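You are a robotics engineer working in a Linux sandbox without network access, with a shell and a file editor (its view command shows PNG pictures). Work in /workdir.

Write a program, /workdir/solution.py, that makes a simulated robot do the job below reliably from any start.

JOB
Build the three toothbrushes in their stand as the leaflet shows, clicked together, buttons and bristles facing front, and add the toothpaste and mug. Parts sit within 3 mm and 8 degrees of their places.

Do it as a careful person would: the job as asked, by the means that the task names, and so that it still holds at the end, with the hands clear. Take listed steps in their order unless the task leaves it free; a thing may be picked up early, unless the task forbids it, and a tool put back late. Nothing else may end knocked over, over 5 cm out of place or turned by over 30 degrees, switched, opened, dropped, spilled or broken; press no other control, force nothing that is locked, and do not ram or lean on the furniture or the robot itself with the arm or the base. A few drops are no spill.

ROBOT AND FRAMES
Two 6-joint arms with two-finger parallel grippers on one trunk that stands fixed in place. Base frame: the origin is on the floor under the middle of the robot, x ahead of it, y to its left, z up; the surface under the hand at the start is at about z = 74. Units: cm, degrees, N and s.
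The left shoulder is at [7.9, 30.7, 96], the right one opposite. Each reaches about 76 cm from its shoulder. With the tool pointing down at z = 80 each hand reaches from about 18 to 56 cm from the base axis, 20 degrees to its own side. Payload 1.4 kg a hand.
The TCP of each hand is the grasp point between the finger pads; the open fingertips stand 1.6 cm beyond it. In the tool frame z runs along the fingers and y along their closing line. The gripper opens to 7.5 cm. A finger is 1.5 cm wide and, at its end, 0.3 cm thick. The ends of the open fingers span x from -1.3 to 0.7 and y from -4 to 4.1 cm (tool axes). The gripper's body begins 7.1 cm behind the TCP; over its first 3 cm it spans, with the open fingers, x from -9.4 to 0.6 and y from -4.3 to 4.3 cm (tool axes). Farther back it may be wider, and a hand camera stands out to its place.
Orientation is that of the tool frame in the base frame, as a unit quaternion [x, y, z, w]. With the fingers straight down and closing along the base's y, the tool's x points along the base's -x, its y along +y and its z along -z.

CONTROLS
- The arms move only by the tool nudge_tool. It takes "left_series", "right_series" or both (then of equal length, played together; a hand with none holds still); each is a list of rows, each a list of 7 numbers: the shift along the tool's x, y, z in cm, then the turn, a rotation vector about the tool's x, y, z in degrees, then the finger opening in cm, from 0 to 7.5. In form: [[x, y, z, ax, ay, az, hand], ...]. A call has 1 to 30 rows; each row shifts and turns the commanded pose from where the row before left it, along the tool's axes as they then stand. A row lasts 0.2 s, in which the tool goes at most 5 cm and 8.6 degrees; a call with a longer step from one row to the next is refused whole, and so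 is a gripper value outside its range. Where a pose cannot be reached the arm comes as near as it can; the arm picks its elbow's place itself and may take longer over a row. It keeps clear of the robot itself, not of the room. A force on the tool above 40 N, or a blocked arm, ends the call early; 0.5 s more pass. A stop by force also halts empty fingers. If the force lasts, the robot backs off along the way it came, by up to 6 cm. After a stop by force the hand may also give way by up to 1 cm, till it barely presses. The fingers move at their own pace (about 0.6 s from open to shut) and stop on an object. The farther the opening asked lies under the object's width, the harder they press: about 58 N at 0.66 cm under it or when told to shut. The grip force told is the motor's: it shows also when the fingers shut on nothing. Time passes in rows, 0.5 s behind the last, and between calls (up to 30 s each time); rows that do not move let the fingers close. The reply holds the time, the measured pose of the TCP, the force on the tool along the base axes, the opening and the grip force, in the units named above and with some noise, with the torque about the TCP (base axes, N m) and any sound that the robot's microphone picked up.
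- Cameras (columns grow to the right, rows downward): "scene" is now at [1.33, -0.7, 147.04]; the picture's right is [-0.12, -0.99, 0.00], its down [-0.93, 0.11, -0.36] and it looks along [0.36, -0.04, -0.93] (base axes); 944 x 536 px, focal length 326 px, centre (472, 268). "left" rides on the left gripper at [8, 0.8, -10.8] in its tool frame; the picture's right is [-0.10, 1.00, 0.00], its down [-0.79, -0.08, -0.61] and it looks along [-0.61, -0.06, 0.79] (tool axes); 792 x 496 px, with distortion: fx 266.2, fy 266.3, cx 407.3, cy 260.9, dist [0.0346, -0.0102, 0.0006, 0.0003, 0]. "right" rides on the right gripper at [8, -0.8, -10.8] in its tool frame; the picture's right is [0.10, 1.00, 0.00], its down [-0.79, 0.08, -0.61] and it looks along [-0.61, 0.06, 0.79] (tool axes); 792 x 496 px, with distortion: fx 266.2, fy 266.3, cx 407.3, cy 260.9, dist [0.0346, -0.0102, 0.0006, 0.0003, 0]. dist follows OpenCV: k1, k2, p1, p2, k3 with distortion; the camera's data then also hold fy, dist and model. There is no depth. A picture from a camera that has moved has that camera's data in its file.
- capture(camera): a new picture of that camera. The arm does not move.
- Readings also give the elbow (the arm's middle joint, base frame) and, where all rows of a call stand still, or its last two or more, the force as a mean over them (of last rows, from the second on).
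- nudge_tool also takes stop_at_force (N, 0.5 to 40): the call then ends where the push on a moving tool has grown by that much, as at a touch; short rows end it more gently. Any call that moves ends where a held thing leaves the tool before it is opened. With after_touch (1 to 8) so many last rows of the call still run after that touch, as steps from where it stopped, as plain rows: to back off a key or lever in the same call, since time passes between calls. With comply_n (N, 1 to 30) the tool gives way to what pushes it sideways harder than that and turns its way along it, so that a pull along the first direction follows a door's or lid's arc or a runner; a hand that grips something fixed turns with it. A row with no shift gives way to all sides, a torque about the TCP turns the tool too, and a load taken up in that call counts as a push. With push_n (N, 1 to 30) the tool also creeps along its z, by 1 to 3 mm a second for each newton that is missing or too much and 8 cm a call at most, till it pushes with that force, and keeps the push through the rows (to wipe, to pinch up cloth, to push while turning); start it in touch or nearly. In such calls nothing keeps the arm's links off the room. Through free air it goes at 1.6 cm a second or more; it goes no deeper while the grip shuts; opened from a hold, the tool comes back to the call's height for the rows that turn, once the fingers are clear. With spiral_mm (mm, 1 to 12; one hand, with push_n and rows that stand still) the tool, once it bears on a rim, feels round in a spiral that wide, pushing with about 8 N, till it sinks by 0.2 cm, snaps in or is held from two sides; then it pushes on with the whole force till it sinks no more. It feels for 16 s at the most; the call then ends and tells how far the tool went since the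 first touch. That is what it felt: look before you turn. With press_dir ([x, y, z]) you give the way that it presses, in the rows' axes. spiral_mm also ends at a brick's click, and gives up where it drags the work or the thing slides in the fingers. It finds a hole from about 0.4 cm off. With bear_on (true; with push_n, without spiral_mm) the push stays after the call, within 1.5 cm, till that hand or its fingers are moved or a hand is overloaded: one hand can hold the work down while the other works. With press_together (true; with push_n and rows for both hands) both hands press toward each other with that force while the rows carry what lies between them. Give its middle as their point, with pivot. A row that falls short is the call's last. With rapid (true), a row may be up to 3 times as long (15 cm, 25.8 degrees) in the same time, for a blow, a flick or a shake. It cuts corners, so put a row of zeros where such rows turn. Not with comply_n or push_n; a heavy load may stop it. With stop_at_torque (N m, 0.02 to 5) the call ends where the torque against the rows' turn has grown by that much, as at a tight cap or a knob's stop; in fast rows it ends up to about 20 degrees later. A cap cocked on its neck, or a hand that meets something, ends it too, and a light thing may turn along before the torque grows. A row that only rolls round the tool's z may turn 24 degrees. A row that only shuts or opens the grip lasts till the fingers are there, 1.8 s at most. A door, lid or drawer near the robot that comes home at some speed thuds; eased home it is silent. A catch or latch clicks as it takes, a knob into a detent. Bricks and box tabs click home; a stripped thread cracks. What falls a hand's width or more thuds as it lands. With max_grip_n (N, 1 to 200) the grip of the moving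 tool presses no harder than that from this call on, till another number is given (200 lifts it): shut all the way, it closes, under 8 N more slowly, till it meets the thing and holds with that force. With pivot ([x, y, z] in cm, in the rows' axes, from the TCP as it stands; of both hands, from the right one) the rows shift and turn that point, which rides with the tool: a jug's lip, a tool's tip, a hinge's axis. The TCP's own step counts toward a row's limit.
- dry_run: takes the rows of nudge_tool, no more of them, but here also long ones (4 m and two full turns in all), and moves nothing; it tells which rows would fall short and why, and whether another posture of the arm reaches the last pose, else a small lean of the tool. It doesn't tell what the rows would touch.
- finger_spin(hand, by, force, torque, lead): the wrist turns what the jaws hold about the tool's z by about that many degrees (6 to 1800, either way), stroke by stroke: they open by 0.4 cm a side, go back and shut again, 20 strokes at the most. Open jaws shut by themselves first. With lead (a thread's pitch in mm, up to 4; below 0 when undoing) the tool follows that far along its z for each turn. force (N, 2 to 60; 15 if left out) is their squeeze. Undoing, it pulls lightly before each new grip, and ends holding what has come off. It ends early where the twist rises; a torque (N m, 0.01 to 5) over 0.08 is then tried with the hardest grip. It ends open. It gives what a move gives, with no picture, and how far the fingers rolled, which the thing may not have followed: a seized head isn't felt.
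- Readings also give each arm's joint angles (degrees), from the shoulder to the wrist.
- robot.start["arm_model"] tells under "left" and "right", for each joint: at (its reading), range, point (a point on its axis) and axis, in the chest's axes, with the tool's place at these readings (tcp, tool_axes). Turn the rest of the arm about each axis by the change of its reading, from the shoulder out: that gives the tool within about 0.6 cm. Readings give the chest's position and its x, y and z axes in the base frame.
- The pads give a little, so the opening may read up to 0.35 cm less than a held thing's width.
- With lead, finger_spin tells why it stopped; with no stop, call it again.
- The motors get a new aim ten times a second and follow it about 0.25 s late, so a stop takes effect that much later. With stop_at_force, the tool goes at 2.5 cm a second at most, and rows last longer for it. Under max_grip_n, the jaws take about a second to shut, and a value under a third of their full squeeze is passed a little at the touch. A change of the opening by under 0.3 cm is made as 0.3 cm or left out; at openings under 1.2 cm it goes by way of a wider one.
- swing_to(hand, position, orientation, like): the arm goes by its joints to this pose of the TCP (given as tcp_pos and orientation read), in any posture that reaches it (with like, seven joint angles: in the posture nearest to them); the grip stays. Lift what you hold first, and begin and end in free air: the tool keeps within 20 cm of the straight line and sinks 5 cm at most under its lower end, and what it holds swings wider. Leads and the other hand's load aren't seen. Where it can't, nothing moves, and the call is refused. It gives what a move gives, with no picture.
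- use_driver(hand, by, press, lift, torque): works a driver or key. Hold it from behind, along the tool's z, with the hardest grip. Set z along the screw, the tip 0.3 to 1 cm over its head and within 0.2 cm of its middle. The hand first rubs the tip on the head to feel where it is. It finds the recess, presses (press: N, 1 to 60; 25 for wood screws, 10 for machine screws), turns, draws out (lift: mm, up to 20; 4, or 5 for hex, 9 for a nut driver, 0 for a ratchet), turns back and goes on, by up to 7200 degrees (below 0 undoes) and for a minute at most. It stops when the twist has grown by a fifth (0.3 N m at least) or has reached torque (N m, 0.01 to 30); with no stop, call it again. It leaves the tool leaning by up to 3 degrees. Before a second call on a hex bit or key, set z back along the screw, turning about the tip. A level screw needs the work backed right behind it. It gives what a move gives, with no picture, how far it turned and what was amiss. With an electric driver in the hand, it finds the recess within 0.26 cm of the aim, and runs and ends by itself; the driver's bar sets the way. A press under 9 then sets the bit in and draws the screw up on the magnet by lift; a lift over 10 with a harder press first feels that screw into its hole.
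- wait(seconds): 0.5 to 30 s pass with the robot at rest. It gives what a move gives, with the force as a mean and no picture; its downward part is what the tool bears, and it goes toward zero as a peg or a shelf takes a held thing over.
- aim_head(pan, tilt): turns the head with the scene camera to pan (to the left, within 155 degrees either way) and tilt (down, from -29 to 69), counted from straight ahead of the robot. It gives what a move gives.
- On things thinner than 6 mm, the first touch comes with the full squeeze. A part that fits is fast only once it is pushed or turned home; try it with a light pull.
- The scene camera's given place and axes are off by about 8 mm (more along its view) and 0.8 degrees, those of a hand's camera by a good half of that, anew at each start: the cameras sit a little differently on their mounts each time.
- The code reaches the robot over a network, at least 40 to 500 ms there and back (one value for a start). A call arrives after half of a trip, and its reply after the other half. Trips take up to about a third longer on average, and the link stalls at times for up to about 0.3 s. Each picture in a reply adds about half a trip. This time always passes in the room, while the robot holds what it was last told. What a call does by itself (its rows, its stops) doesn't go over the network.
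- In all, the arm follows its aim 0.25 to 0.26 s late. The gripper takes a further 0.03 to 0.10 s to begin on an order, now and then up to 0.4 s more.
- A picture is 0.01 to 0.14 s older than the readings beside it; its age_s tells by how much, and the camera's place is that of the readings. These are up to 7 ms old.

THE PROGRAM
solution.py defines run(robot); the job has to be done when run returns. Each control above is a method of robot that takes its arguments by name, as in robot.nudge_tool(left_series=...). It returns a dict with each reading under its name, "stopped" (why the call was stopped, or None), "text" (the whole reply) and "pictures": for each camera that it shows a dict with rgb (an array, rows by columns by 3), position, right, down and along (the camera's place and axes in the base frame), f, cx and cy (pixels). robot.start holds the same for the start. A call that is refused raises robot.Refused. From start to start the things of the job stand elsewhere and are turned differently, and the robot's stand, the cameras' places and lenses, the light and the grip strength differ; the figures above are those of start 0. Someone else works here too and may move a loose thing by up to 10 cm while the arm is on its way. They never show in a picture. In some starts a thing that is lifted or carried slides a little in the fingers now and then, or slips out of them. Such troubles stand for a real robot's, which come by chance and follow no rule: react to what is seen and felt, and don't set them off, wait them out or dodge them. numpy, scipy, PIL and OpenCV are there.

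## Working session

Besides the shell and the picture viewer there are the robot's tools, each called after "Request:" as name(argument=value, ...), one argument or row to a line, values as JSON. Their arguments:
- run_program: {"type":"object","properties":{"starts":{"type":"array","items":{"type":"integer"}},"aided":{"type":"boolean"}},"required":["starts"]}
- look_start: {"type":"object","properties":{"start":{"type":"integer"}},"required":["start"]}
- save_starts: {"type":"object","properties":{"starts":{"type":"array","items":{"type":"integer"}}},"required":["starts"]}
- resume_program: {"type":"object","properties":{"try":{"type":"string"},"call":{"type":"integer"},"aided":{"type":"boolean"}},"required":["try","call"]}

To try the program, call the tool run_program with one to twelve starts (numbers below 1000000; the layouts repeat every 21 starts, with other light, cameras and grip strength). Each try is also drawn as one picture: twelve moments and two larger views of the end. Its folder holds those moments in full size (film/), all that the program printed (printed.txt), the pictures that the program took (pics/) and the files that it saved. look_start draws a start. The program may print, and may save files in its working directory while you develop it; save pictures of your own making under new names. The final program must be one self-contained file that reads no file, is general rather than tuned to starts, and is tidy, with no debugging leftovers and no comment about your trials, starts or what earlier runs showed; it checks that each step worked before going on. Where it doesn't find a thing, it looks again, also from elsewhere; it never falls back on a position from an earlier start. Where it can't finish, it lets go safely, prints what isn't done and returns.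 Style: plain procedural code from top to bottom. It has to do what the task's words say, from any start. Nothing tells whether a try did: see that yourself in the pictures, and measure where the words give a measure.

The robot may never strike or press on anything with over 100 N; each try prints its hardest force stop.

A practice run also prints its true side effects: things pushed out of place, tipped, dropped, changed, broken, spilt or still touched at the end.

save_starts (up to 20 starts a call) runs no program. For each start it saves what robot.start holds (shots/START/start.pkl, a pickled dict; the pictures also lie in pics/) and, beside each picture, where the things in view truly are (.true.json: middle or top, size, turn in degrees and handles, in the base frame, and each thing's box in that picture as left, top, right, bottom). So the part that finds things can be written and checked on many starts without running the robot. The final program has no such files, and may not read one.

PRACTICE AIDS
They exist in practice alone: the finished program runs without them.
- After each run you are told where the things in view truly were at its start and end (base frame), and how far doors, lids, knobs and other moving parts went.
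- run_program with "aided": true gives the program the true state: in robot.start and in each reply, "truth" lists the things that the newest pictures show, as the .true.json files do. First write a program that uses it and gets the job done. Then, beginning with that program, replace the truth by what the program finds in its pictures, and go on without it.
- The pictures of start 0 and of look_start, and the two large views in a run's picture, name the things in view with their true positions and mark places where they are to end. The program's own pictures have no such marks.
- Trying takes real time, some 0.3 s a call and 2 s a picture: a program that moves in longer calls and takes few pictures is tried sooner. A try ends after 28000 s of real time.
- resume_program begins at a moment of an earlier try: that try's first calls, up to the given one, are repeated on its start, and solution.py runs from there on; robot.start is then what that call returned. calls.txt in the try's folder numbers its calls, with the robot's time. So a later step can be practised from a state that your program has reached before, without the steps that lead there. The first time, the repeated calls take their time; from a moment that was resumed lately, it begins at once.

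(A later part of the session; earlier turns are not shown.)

View /workdir/dev/a.png

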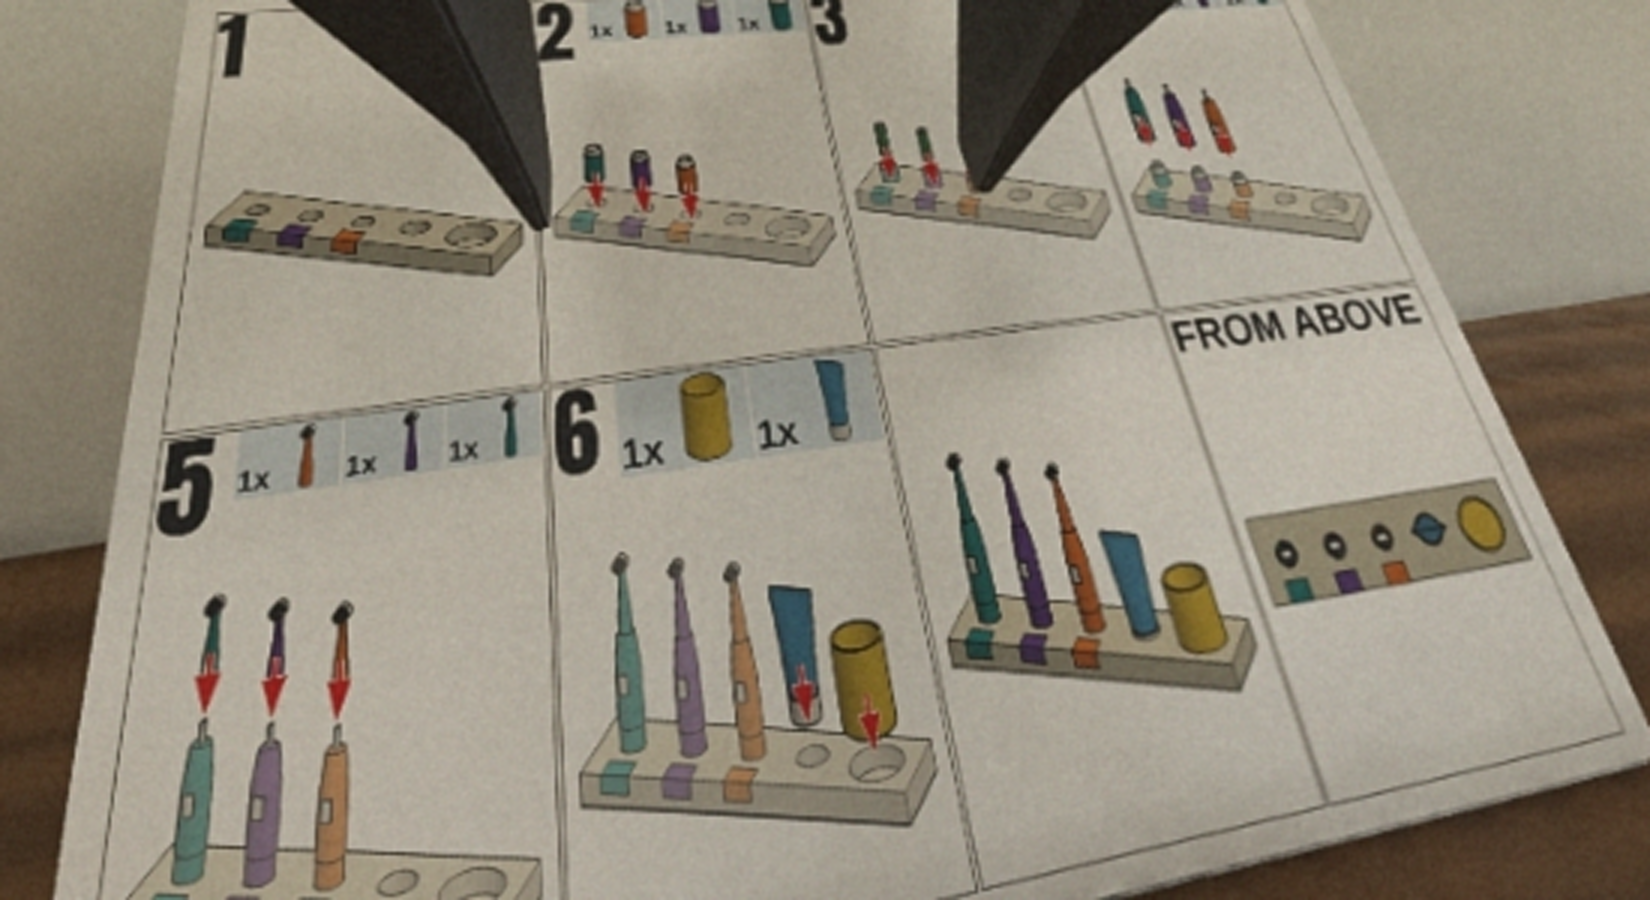

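View /workdir/runs/004_start0/film.png

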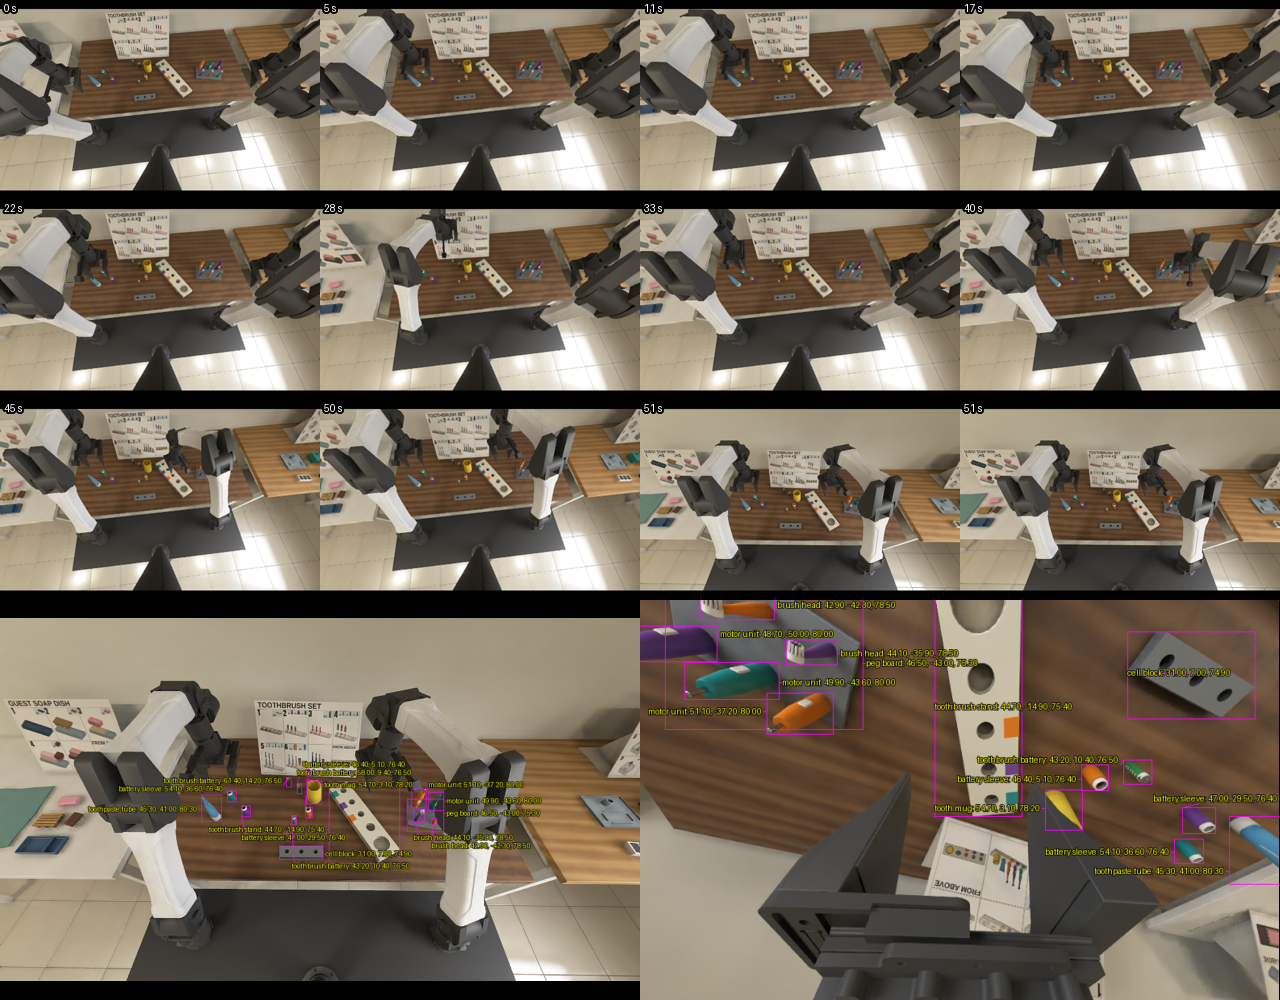

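```bash
cd /workdir; cat > dev/k.py <<'E'
import numpy as np
from scipy.spatial.transform import Rotation as Rot
np.set_printoptions(precision=3,suppress=True,linewidth=220)
BASE={'left':np.array([6.,30,96]),'right':np.array([6.,-30,96])}
DOWN=np.diag([-1.,1,-1]);WRIST=np.array([-4.4,0,-16.63])
UP,FORE,BEND=26.4,np.hypot(24.5,6),np.degrees(np.arctan2(6,24.5))
def rx(a):
    c,s=np.cos(np.radians(a)),np.sin(np.radians(a));return np.array([[1,0,0],[0,c,-s],[0,s,c]])
def ry(a):
    c,s=np.cos(np.radians(a)),np.sin(np.radians(a));return np.array([[c,0,s],[0,1,0],[-s,0,c]])
def rz(a):
    c,s=np.cos(np.radians(a)),np.sin(np.radians(a));return np.array([[c,-s,0],[s,c,0],[0,0,1]])
def ori(yaw,pitch): return rz(yaw)@ry(-pitch)@DOWN
def fk(h,q):
    A=rz(q[0]);B=A@ry(q[1]);C=B@ry(q[2]-90);D=C@ry(q[3]-90)
    W=BASE[h]+A@[2,0,0]+B@[0,0,UP]+C@[24.5,0,6]+D@[0,0,-7.4]
    R=D@rx(q[4])@rz(q[5])@DOWN
    return W-R@WRIST,R
def ik(h,p,R,margin=2.0):
    W=np.array(p)+R@WRIST-BASE[h]
    az=np.degrees(np.arctan2(W[1],W[0]));L=rz(-az)@R@DOWN
    z=-L[:,2];al=np.arctan2(z[0],-z[2]);ph=np.degrees(np.arcsin(z[1]))
    M=rx(-ph)@ry(np.degrees(al))@L;ro=np.degrees(np.arctan2(M[1,0],M[0,0]))
    r=np.hypot(W[0],W[1])-2-7.4*np.sin(al);zz=W[2]+7.4*np.cos(al);d=np.hypot(r,zz)
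    c=(d*d-UP*UP-FORE*FORE)/(2*UP*FORE)
    if abs(c)>1: return None
    b=np.arccos(c);q2=np.degrees(np.arctan2(r,zz)-np.arctan2(FORE*np.sin(b),UP+FORE*np.cos(b)))
    q4=np.degrees(b)+BEND;q5=180-np.degrees(al)-q2-q4
    if abs(q5)>88-margin or abs(ro)>118-margin or abs(ph)>88-margin or q4<BEND+5*margin or q4>170 or q2>118-margin: return None
    return np.array([az,q2,q4,q5,ph,ro])
def joints(h,r):
    j=r[h+'_joint angles'];s=1 if h=='left' else -1
    return np.array([-s*j[0],j[1],j[3],j[4],s*(j[5]-90),s*j[6]])
def pose(h,r): return np.array(r[h+'_tcp_pos']),Rot.from_quat(r[h+'_orientation']).as_matrix()
def rows_between(poses,g):
    rows=[]
    for (p0,R0),(p1,R1) in zip(poses[:-1],poses[1:]):
        rows.append([float(x) for x in (*(R0.T@(p1-p0)),*Rot.from_matrix(R0.T@R1).as_rotvec(degrees=True),g)])
    return rows
def jpath(h,q0,q1,step=4.0,ang=7.5):
    n=1
    while True:
        P=[fk(h,q0+(q1-q0)*i/n) for i in range(n+1)]
        rr=np.array(rows_between(P,0))
        if np.linalg.norm(rr[:,:3],axis=1).max()<step and np.linalg.norm(rr[:,3:6],axis=1).max()<ang: return P
        n+=1
if __name__=='__main__':
    import pickle
    d=pickle.load(open('/workdir/shots/1/start.pkl','rb'))
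    for h in BASE:
        q=joints(h,d);print(q,fk(h,q)[0],pose(h,d)[0],ik(h,*pose(h,d)))
    for z in (78,86,95):
        print('z',z)
        for pitch in (-45,-30,-15,0,15,30,45,60,75,90):
            row=[]
            for yaw in (0,20,40,60,80,100,120,140,160):
                ok=[r for r in np.arange(10,85,0.5) if ik('left',[6+r,30,z],ori(yaw,pitch)) is not None]
                row.append(f'{min(ok):4.0f}-{max(ok):4.1f}' if ok else '    -    ')
            print(f'{pitch:4d}',' '.join(row))
E
python3 dev/k.py
cat > solution.py <<'E'
import sys,pickle,time
sys.path.insert(0,'/workdir/dev')
from k import *
def run(robot):
    S=robot.start;last=[S];log=[]
    T={t['name']:t for t in S['truth']}
    st=np.array(T['toothbrush stand']['centre'])
    rng=np.random.default_rng(int(st[0]*10))
    def go(h,q,g=7.5):
        P=jpath(h,joints(h,last[0]),q);rows=rows_between(P,g)+[[0,0,0,0,0,0,g]]
        for i in range(0,len(rows),30): last[0]=robot.nudge_tool(**{h+'_series':rows[i:i+30]})
        if last[0]['stopped']: print(last[0]['text'])
    def cap(c,tag):
        r=robot.capture(camera=c);p=dict(r['pictures'][c])
        log.append(dict(cam=c,tag=tag,pic=p,read={k:v for k,v in last[0].items() if k not in('pictures','truth')},truth=r['truth']))
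    def low(p,R): return min(p[2]-1.6,(p+R@[8,0,-10.8])[2]-3,(p+R@[0,7,-6])[2],(p+R@[0,-7,-6])[2])
    park={'left':np.array([60,0,95,80,0,0.]),'right':np.array([-60,0,95,80,0,0.])}
    for h in park: go(h,park[h])
    last[0]=robot.aim_head(pan=0,tilt=55);cap('scene','scene')
    for h in park:
        n=0
        for it in range(100000):
            p=np.array([rng.uniform(30,57),rng.uniform(-25,30),rng.uniform(88.5,100)])
            az=np.degrees(np.arctan2(*(p-BASE[h])[1::-1]))
            R=ori(az+rng.uniform(-110,110),rng.uniform(-25,45));q=ik(h,p,R,4)
            if q is None or low(p,R)<87: continue
            c=p+R@[8,0,-10.8];v=R.T@(st-c)
            if v@[-.61,0,.79]/np.linalg.norm(v)<0.8 or v@[-.79,0,-.61]>0 or np.linalg.norm(v)>36: continue
            if min(low(*a) for a in jpath(h,joints(h,last[0]),q))<87 or max(a[0][0] for a in jpath(h,joints(h,last[0]),q))>59: continue
            go(h,q,0);cap(h,'rand');n+=1
            if n==22: break
        go(h,ik(h,[35,BASE[h][1]*0.7,104],ori(0,20)))
        go(h,park[h])
    pickle.dump(log,open('log.pkl','wb'))
E
```

```text
[ 34.9   4.6 103.8  71.5   0.9 -34.7] [25.482 46.963 96.28 ] [25.47 46.96 96.29] [ 34.938   4.507 103.862  71.455   0.855 -34.71 ]
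[ 34.   21.   83.2  75.6   0.5 -34. ] [32.001 -9.319 96.433] [31.97 -9.33 96.44] [ 34.05   20.976  83.216  75.647   0.444 -33.936]
z 78
 -45   10-26.5   10-27.5   10-30.5   10-36.0   10-44.5   10-53.0   10-61.0   10-27.0     -    
 -30   10-34.5   10-35.0   10-38.0   10-42.5   10-48.0   10-53.5   10-59.5   21-24.5     -    
 -15   10-42.0   10-42.5   10-44.5   10-47.0   10-50.0   10-54.0   13-57.5   18-18.0     -    
   0   10-48.5   10-48.5   10-49.5   10-50.5   10-52.0   11-53.5   12-55.0     -         -    
  15   13-55.0   12-54.5   12-54.5   12-54.0   11-53.0   10-52.5     -         -         -    
  30   20-61.0   19-60.5   17-59.0   14-57.0   10-54.0   19-51.0     -         -         -    
  45   26-67.0   26-66.0   21-63.5   11-59.5   17-54.0     -         -         -         -    
  60   32-71.5   30-70.5   24-67.5   18-62.0   30-53.0     -         -         -         -    
  75   45-74.5   42-73.5   18-70.5   24-64.5     -         -         -         -         -    
  90   58-75.5   57-74.0   53-70.5   48-65.5     -         -         -         -         -    
z 86
 -45   10-21.0   10-22.0   10-25.0   10-31.5   10-41.5   10-52.5   10-61.0   10-27.0     -    
 -30   10-29.5   10-30.5   10-33.5   10-38.5   10-45.5   10-53.0   10-58.5   10-24.5     -    
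 -15   10-38.5   10-39.0   10-41.0   10-44.5   10-48.5   10-52.5   10-56.0   10-18.0   10-10.5
   0   10-46.5   10-47.0   10-47.5   10-49.0   10-50.0   10-51.5   10-53.0     -         -    
  15   10-53.0   10-53.0   10-52.5   10-52.0   10-51.5   10-50.0     -         -         -    
  30   10-59.5   10-59.0   10-57.5   10-55.0   10-52.0   19-47.5     -         -         -    
  45   10-66.0   10-65.0   10-62.5   11-58.0   17-52.5     -         -         -         -    
  60   30-71.5   28-70.5   14-67.0   18-61.0   30-52.0     -         -         -         -    
  75   35-75.0   34-74.0   18-70.5   24-64.5     -         -         -         -         -    
  90   53-77.0   52-75.5   48-72.0   42-67.0     -         -         -         -         -    
z 95
 -45     -         -         -         -       10-30.0   10-48.5   10-59.0   12-27.0   14-18.0
 -30   10-11.5   10-13.5   10-18.5   10-27.0   10-38.0   10-48.5   10-56.0   12-24.5   14-15.0
 -15   10-28.5   10-29.5   10-32.0   10-36.5   10-42.0   10-47.5   10-52.5   11-18.0     -    
   0   10-41.0   10-41.0   10-41.5   10-43.0   10-44.0   10-45.5   10-47.0     -         -    
  15   10-49.5   10-49.5   10-49.0   10-48.0   10-46.0   10-43.0     -         -         -    
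  30   10-56.5   10-56.0   10-54.5   10-51.5   12-47.0   19-38.0     -         -         -    
  45   10-63.5   10-62.5   12-59.5   13-55.0   17-47.5     -         -         -         -    
  60   12-69.5   14-68.5   14-65.0   18-58.5   30-45.5     -         -         -         -    
  75   15-74.5   16-73.0   18-69.5   24-63.0     -         -         -         -         -    
  90   36-77.0   34-76.0   30-72.5   38-67.0     -         -         -         -         -    
```

Request:
run_program(
  starts=[4,10,15],
  aided=true,
)

```text
start 4: the program ran to its end; ended at 168 s after 96 calls; force stops 0; side effects: none; picture: runs/005_start4/film.png
truly, at the start (base frame, cm): toothbrush stand middle [47.1, -2.4, 75.4], turned 90.0 degrees; battery sleeve middle [24.1, 2.5, 76.4], turned 127.0 degrees; toothbrush battery middle [49.6, 46.2, 76.5], turned 149.0 degrees; battery sleeve middle [55.0, -1.4, 76.4], turned -4.0 degrees; toothbrush battery middle [32.1, -17.0, 76.5], turned 63.0 degrees; battery sleeve middle [30.9, 26.3, 76.4], turned -86.0 degrees; toothbrush battery middle [37.2, 10.9, 76.5], turned 168.0 degrees; toothpaste tube middle [55.9, 33.8, 80.3], turned 47.0 degrees; tooth mug middle [49.6, 22.4, 78.2], turned 54.0 degrees; motor unit middle [55.9, -33.2, 80.0], turned -87.0 degrees; brush head middle [49.1, -40.1, 78.5], turned -87.0 degrees; motor unit middle [56.3, -39.7, 80.0], turned -87.0 degrees; brush head middle [48.3, -27.1, 78.5], turned -87.0 degrees; motor unit middle [55.5, -26.7, 80.0], turned -87.0 degrees; brush head middle [48.7, -33.6, 78.5], turned -87.0 degrees; cell block middle [31.0, 12.0, 74.9], turned -90.0 degrees
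truly, at the end (base frame, cm): toothbrush stand middle [47.1, -2.4, 75.4], turned 90.0 degrees; battery sleeve middle [24.1, 2.5, 76.4], turned 127.0 degrees; toothbrush battery middle [49.6, 46.2, 76.5], turned 149.0 degrees; battery sleeve middle [55.0, -1.4, 76.4], turned -4.0 degrees; toothbrush battery middle [32.1, -17.0, 76.5], turned 63.0 degrees; battery sleeve middle [30.9, 26.3, 76.4], turned -86.0 degrees; toothbrush battery middle [37.2, 10.9, 76.5], turned 168.0 degrees; toothpaste tube middle [55.9, 33.8, 80.3], turned 47.0 degrees; tooth mug middle [49.6, 22.4, 78.2], turned 54.0 degrees; motor unit middle [55.9, -33.2, 80.0], turned -87.0 degrees; brush head middle [49.1, -40.1, 78.5], turned -87.0 degrees; motor unit middle [56.3, -39.7, 80.0], turned -87.0 degrees; brush head middle [48.3, -27.1, 78.5], turned -87.0 degrees; motor unit middle [55.5, -26.7, 80.0], turned -87.0 degrees; brush head middle [48.7, -33.6, 78.5], turned -87.0 degrees

start 10: the program ran to its end; ended at 141 s after 96 calls; force stops 0; side effects: none; picture: runs/005_start10/film.png
truly, at the start (base frame, cm): toothbrush stand middle [51.0, 0.0, 75.4], turned -90.0 degrees; battery sleeve middle [45.1, 36.6, 76.4], turned -176.0 degrees; toothbrush battery middle [63.3, -5.5, 76.5], turned 88.0 degrees; battery sleeve middle [49.1, 43.2, 76.4], turned -28.0 degrees; toothbrush battery middle [42.8, 6.9, 76.5], turned 102.0 degrees; battery sleeve middle [51.0, 26.5, 76.4], turned -73.0 degrees; toothbrush battery middle [60.4, -22.0, 76.5], turned 151.0 degrees; toothpaste tube middle [66.1, 30.1, 80.3], turned 174.0 degrees; tooth mug middle [62.7, 10.0, 78.2], turned 12.0 degrees; motor unit middle [49.1, -35.8, 80.0], turned -72.0 degrees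; brush head middle [44.3, -44.2, 78.5], turned -72.0 degrees; motor unit middle [51.2, -42.0, 80.0], turned -72.0 degrees; brush head middle [40.3, -31.9, 78.5], turned -72.0 degrees; motor unit middle [47.1, -29.7, 80.0], turned -72.0 degrees; brush head middle [42.3, -38.1, 78.5], turned -72.0 degrees; peg board middle [45.8, -36.9, 75.3], turned -72.0 degrees
truly, at the end (base frame, cm): toothbrush stand middle [51.0, 0.0, 75.4], turned -90.0 degrees; battery sleeve middle [45.1, 36.6, 76.4], turned -176.0 degrees; toothbrush battery middle [63.3, -5.5, 76.5], turned 88.0 degrees; battery sleeve middle [49.1, 43.2, 76.4], turned -28.0 degrees; toothbrush battery middle [42.8, 6.9, 76.5], turned 102.0 degrees; battery sleeve middle [51.0, 26.5, 76.4], turned -73.0 degrees; toothbrush battery middle [60.4, -22.0, 76.5], turned 151.0 degrees; toothpaste tube middle [66.1, 30.1, 80.3], turned 174.0 degrees; tooth mug middle [62.7, 10.0, 78.2], turned 12.0 degrees; motor unit middle [49.1, -35.8, 80.0], turned -72.0 degrees; brush head middle [44.3, -44.2, 78.5], turned -72.0 degrees; motor unit middle [51.2, -42.0, 80.0], turned -72.0 degrees; brush head middle [40.3, -31.9, 78.5], turned -72.0 degrees; motor unit middle [47.1, -29.7, 80.0], turned -72.0 degrees; brush head middle [42.3, -38.1, 78.5], turned -72.0 degrees; peg board middle [45.8, -36.9, 75.3], turned -72.0 degrees

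start 15: the program ran to its end; ended at 153 s after 96 calls; force stops 0; side effects: none; picture: runs/005_start15/film.png
truly, at the start (base frame, cm): toothbrush stand middle [46.0, 10.0, 75.4], turned -90.0 degrees; battery sleeve middle [63.0, 56.5, 76.4], turned 64.0 degrees; toothbrush battery middle [37.2, 13.1, 76.5], turned 67.0 degrees; battery sleeve middle [47.9, 43.9, 76.4], turned 179.0 degrees; toothbrush battery middle [34.6, 8.2, 76.5], turned -13.0 degrees; battery sleeve middle [37.7, 49.5, 76.4], turned 9.0 degrees; toothbrush battery middle [37.0, 3.4, 76.5], turned 151.0 degrees; toothpaste tube middle [49.4, 35.2, 80.3], turned 153.0 degrees; tooth mug middle [54.4, 22.3, 78.2], turned -1.0 degrees; motor unit middle [51.3, -19.4, 80.0], turned -65.0 degrees; brush head middle [47.6, -28.3, 78.5], turned -65.0 degrees; motor unit middle [54.1, -25.2, 80.0], turned -65.0 degrees; brush head middle [42.0, -16.6, 78.5], turned -65.0 degrees; motor unit middle [48.5, -13.5, 80.0], turned -65.0 degrees; brush head middle [44.8, -22.5, 78.5], turned -65.0 degrees; cell block middle [31.0, 22.0, 74.9], turned -90.0 degrees
truly, at the end (base frame, cm): toothbrush stand middle [46.0, 10.0, 75.4], turned -90.0 degrees; battery sleeve middle [63.0, 56.5, 76.4], turned 64.0 degrees; toothbrush battery middle [37.2, 13.1, 76.5], turned 67.0 degrees; battery sleeve middle [47.9, 43.9, 76.4], turned 179.0 degrees; toothbrush battery middle [34.6, 8.2, 76.5], turned -13.0 degrees; battery sleeve middle [37.7, 49.5, 76.4], turned 9.0 degrees; toothbrush battery middle [37.0, 3.4, 76.5], turned 151.0 degrees; toothpaste tube middle [49.4, 35.2, 80.3], turned 153.0 degrees; tooth mug middle [54.4, 22.3, 78.2], turned -1.0 degrees; motor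 unit middle [51.3, -19.4, 80.0], turned -65.0 degrees; brush head middle [47.6, -28.3, 78.5], turned -65.0 degrees; motor unit middle [54.1, -25.2, 80.0], turned -65.0 degrees; brush head middle [42.0, -16.6, 78.5], turned -65.0 degrees; motor unit middle [48.5, -13.5, 80.0], turned -65.0 degrees; brush head middle [44.8, -22.5, 78.5], turned -65.0 degrees; cell block middle [31.0, 22.0, 74.9], turned -90.0 degrees
```

```bash
ls /workdir/runs; df -h /workdir; du -sh /workdir/runs/*
```

```text
002_start1
004_start0
005_start10
005_start15
005_start4
Filesystem      Size  Used Avail Use% Mounted on
/dev/vda        252G  1.8G   80G   3% /
1.9M	/workdir/runs/002_start1
29M	/workdir/runs/004_start0
80M	/workdir/runs/005_start10
84M	/workdir/runs/005_start15
81M	/workdir/runs/005_start4
```

```bash
cd /workdir; cat > dev/v.py <<'E'
import cv2,pickle
from k import *
class Cam:
    def __init__(s,pic):
        s.p=np.array(pic['position'],float);M=np.array([pic['right'],pic['down'],pic['along']]).T
        u,_,vt=np.linalg.svd(M);s.R=u@vt
        s.f=np.array([pic['f'],pic.get('fy',pic['f'])]);s.c=np.array([pic['cx'],pic['cy']]);s.d=np.array(pic.get('dist',np.zeros(5)));s.rgb=pic['rgb']
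    def local(s,X):
        x=X[...,:2]/np.maximum(X[...,2:],1e-3);r=np.minimum((x*x).sum(-1,keepdims=True),3.6);k1,k2,p1,p2,_=s.d
        xy=x[...,:1]*x[...,1:]
        return s.c+s.f*(x*(1+k1*r+k2*r*r)+np.concatenate([2*p1*xy+p2*(r+2*x[...,:1]**2),p1*(r+2*x[...,1:]**2)+2*p2*xy],-1))
    def px(s,X): return s.local((np.asarray(X)-s.p)@s.R)
    def ray(s,u):
        u=np.asarray(u,float);x=(u-s.c)/s.f
        for _ in range(8): x=x+(u-s.local(np.concatenate([x,np.ones_like(x[...,:1])],-1)))/s.f
        return np.concatenate([x,np.ones_like(x[...,:1])],-1)@s.R.T
    def hit(s,u,z):
        d=s.ray(u);return s.p+d*((z-s.p[2])/d[...,2:])
E
cat > dev/t1.py <<'E'
from v import *
L=pickle.load(open('/workdir/runs/005_start10/log.pkl','rb'))
ims=[]
for e in L[1::8]:
    c=Cam(e['pic']);im=c.rgb[:,:,::-1].copy()
    P=np.array([[x,y,76.8] for x,y in((-17,-4.25),(17,-4.25),(17,4.25),(-17,4.25))])@rz(-90).T+[51,0,0]
    P=np.concatenate([np.linspace(a,b,20) for a,b in zip(P,np.roll(P,-1,0))])
    cv2.polylines(im,[c.px(P).round().astype(np.int32)],True,(255,0,255));ims.append(im)
cv2.imwrite('a.png',np.vstack([np.hstack(ims[i:i+2]) for i in(0,2,4)]))
E
cd dev; python3 t1.py
```

```text
(no output)
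```

View /workdir/dev/a.png

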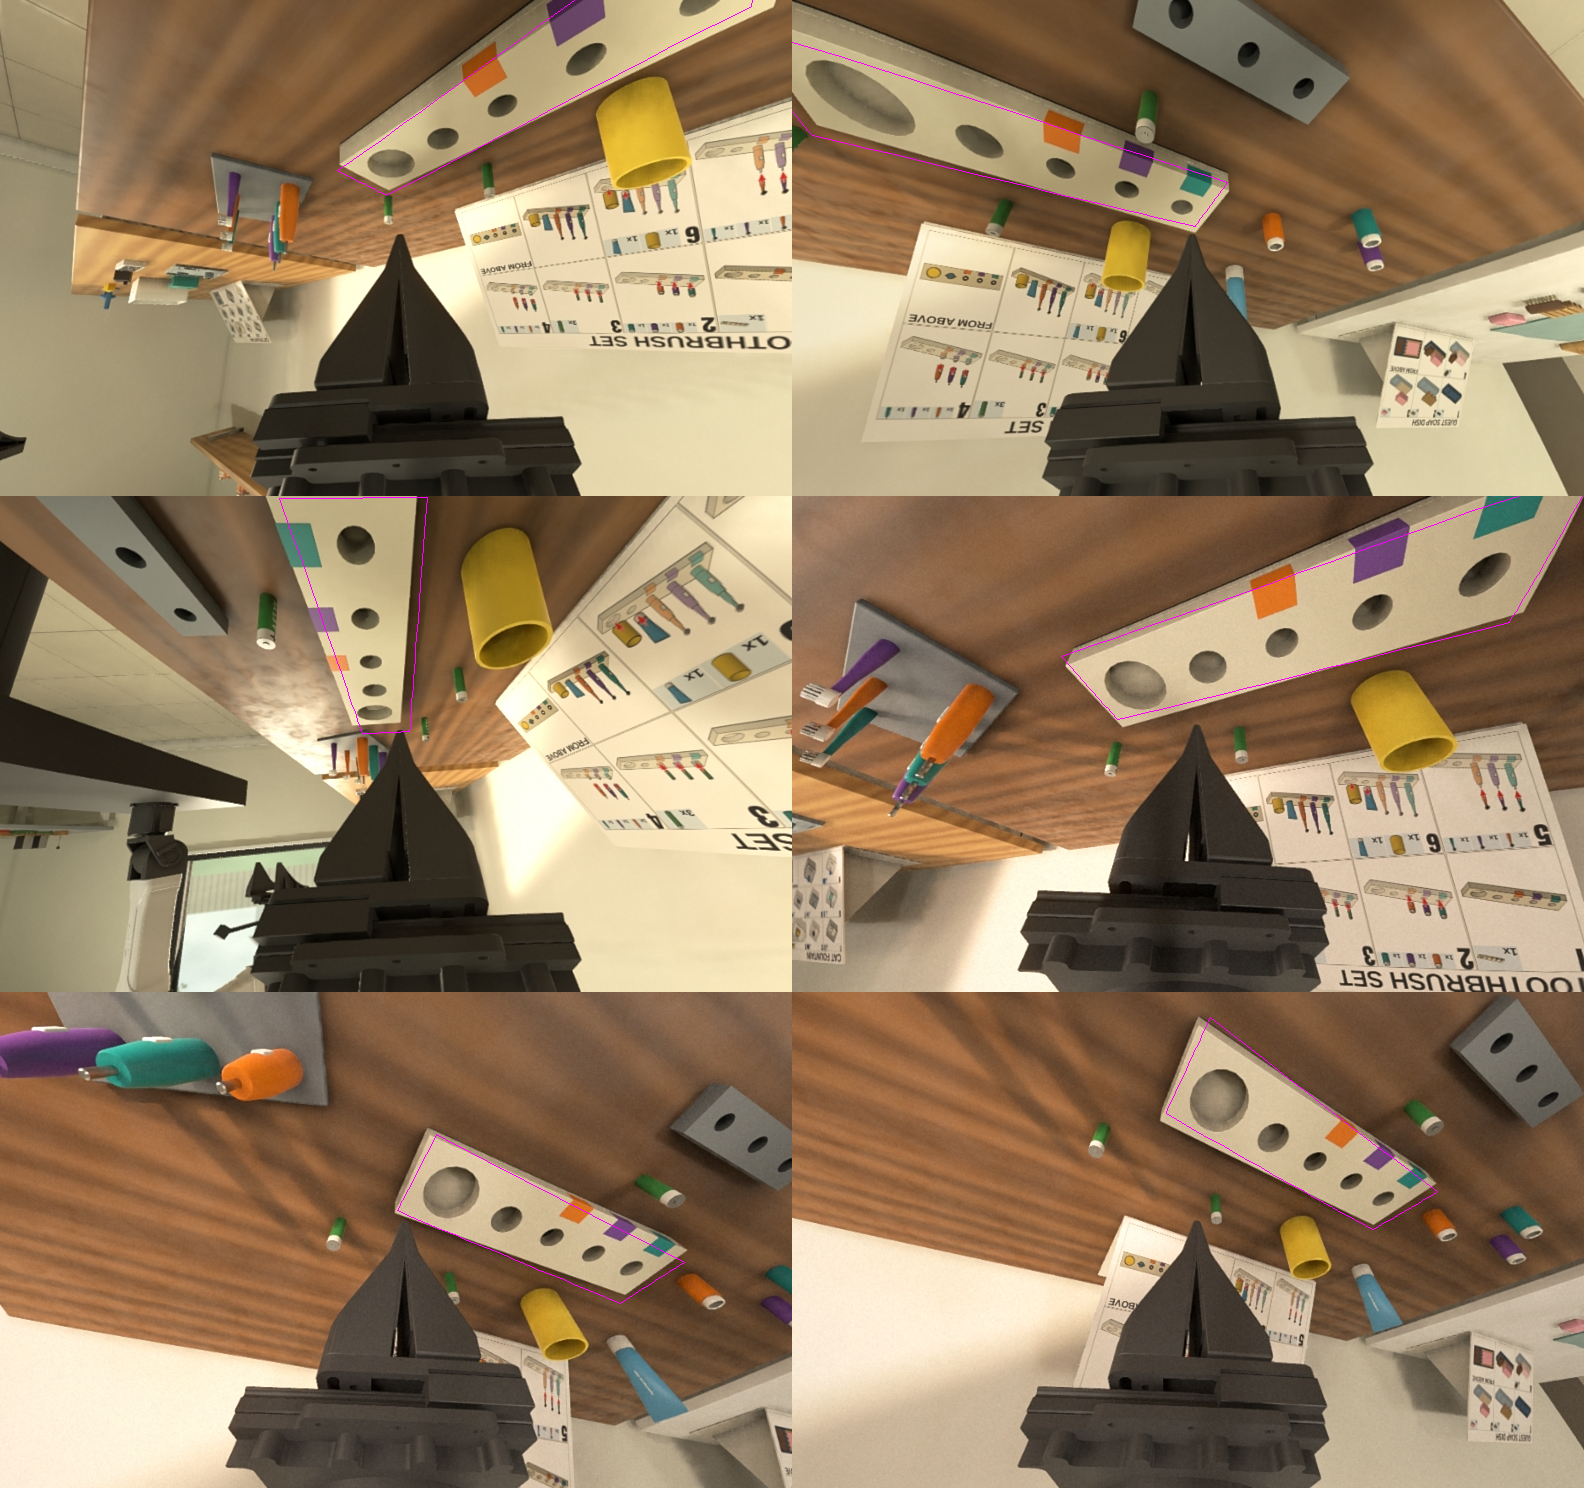

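```bash
cd /workdir/dev; cat > t2.py <<'E'
from v import *
from scipy.optimize import least_squares
L=pickle.load(open('/workdir/runs/005_start10/log.pkl','rb'))
e=L[41];c=Cam(e['pic'])
uv=np.array([[1424-792,1228-992],[1435-792,1177-992]])
cv2.imwrite('a.png',cv2.resize(c.rgb[0:260,350:680,::-1],None,fx=4,fy=4,interpolation=cv2.INTER_CUBIC))
E
python3 t2.py
```

```text
(no output)
```

View /workdir/dev/a.png

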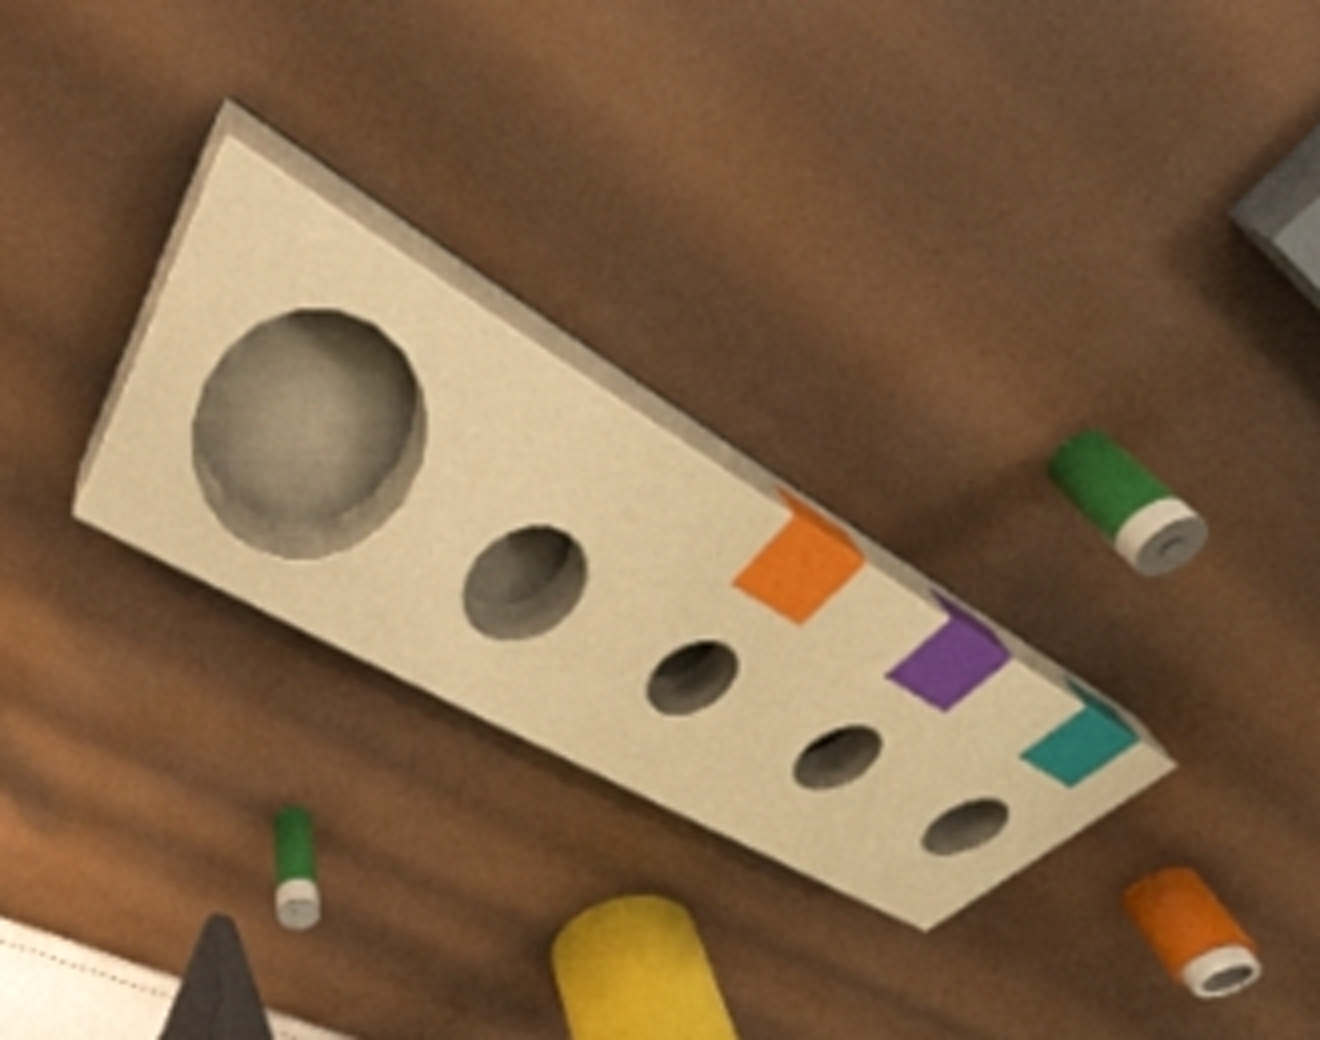

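```bash
cd /workdir/dev; cat > t2.py <<'E'
from v import *
from scipy.optimize import least_squares
L=pickle.load(open('/workdir/runs/005_start10/log.pkl','rb'))
e=L[41];c=Cam(e['pic'])
uv=(np.array([(230,133), (73,514), (926,931), (1176,765)])+0.5)/4-0.5+[350,0]
P=np.array([[17,-4.25,2.8],[17,4.25,2.8],[-17,4.25,2.8],[-17,-4.25,2.8]])
R0=rz(-90);t0=np.array([51,0,74])
f=lambda x,P:c.px(P@(Rot.from_rotvec(x[:3]).as_matrix()@R0).T+t0+x[3:])
r=least_squares(lambda x:(f(x,P)-uv).ravel(),np.zeros(6));print(r.fun,np.degrees(r.x[:3]),r.x[3:])
X,Y=np.meshgrid(np.arange(-18,18,0.02),np.arange(5,-5,-0.02))
m=f(r.x,np.stack([X,Y,0*X+2.8],-1)).astype(np.float32)
im=cv2.remap(c.rgb[:,:,::-1],m,None,cv2.INTER_CUBIC)
for x in range(-18,18): cv2.line(im,((x+18)*50,0),((x+18)*50,500),(255,0,0));cv2.putText(im,str(x),((x+18)*50+2,15),0,.5,(255,255,255))
for y in range(-5,5): cv2.line(im,(0,(5-y)*50),(1800,(5-y)*50),(255,0,0))
cv2.imwrite('a.png',im)
E
python3 t2.py
```

```text
[-0.27  -0.203  0.44   0.225 -0.27  -0.008  0.116  0.055] [-1.311 -1.857  2.199] [ 0.285 -0.434 -0.274]
```

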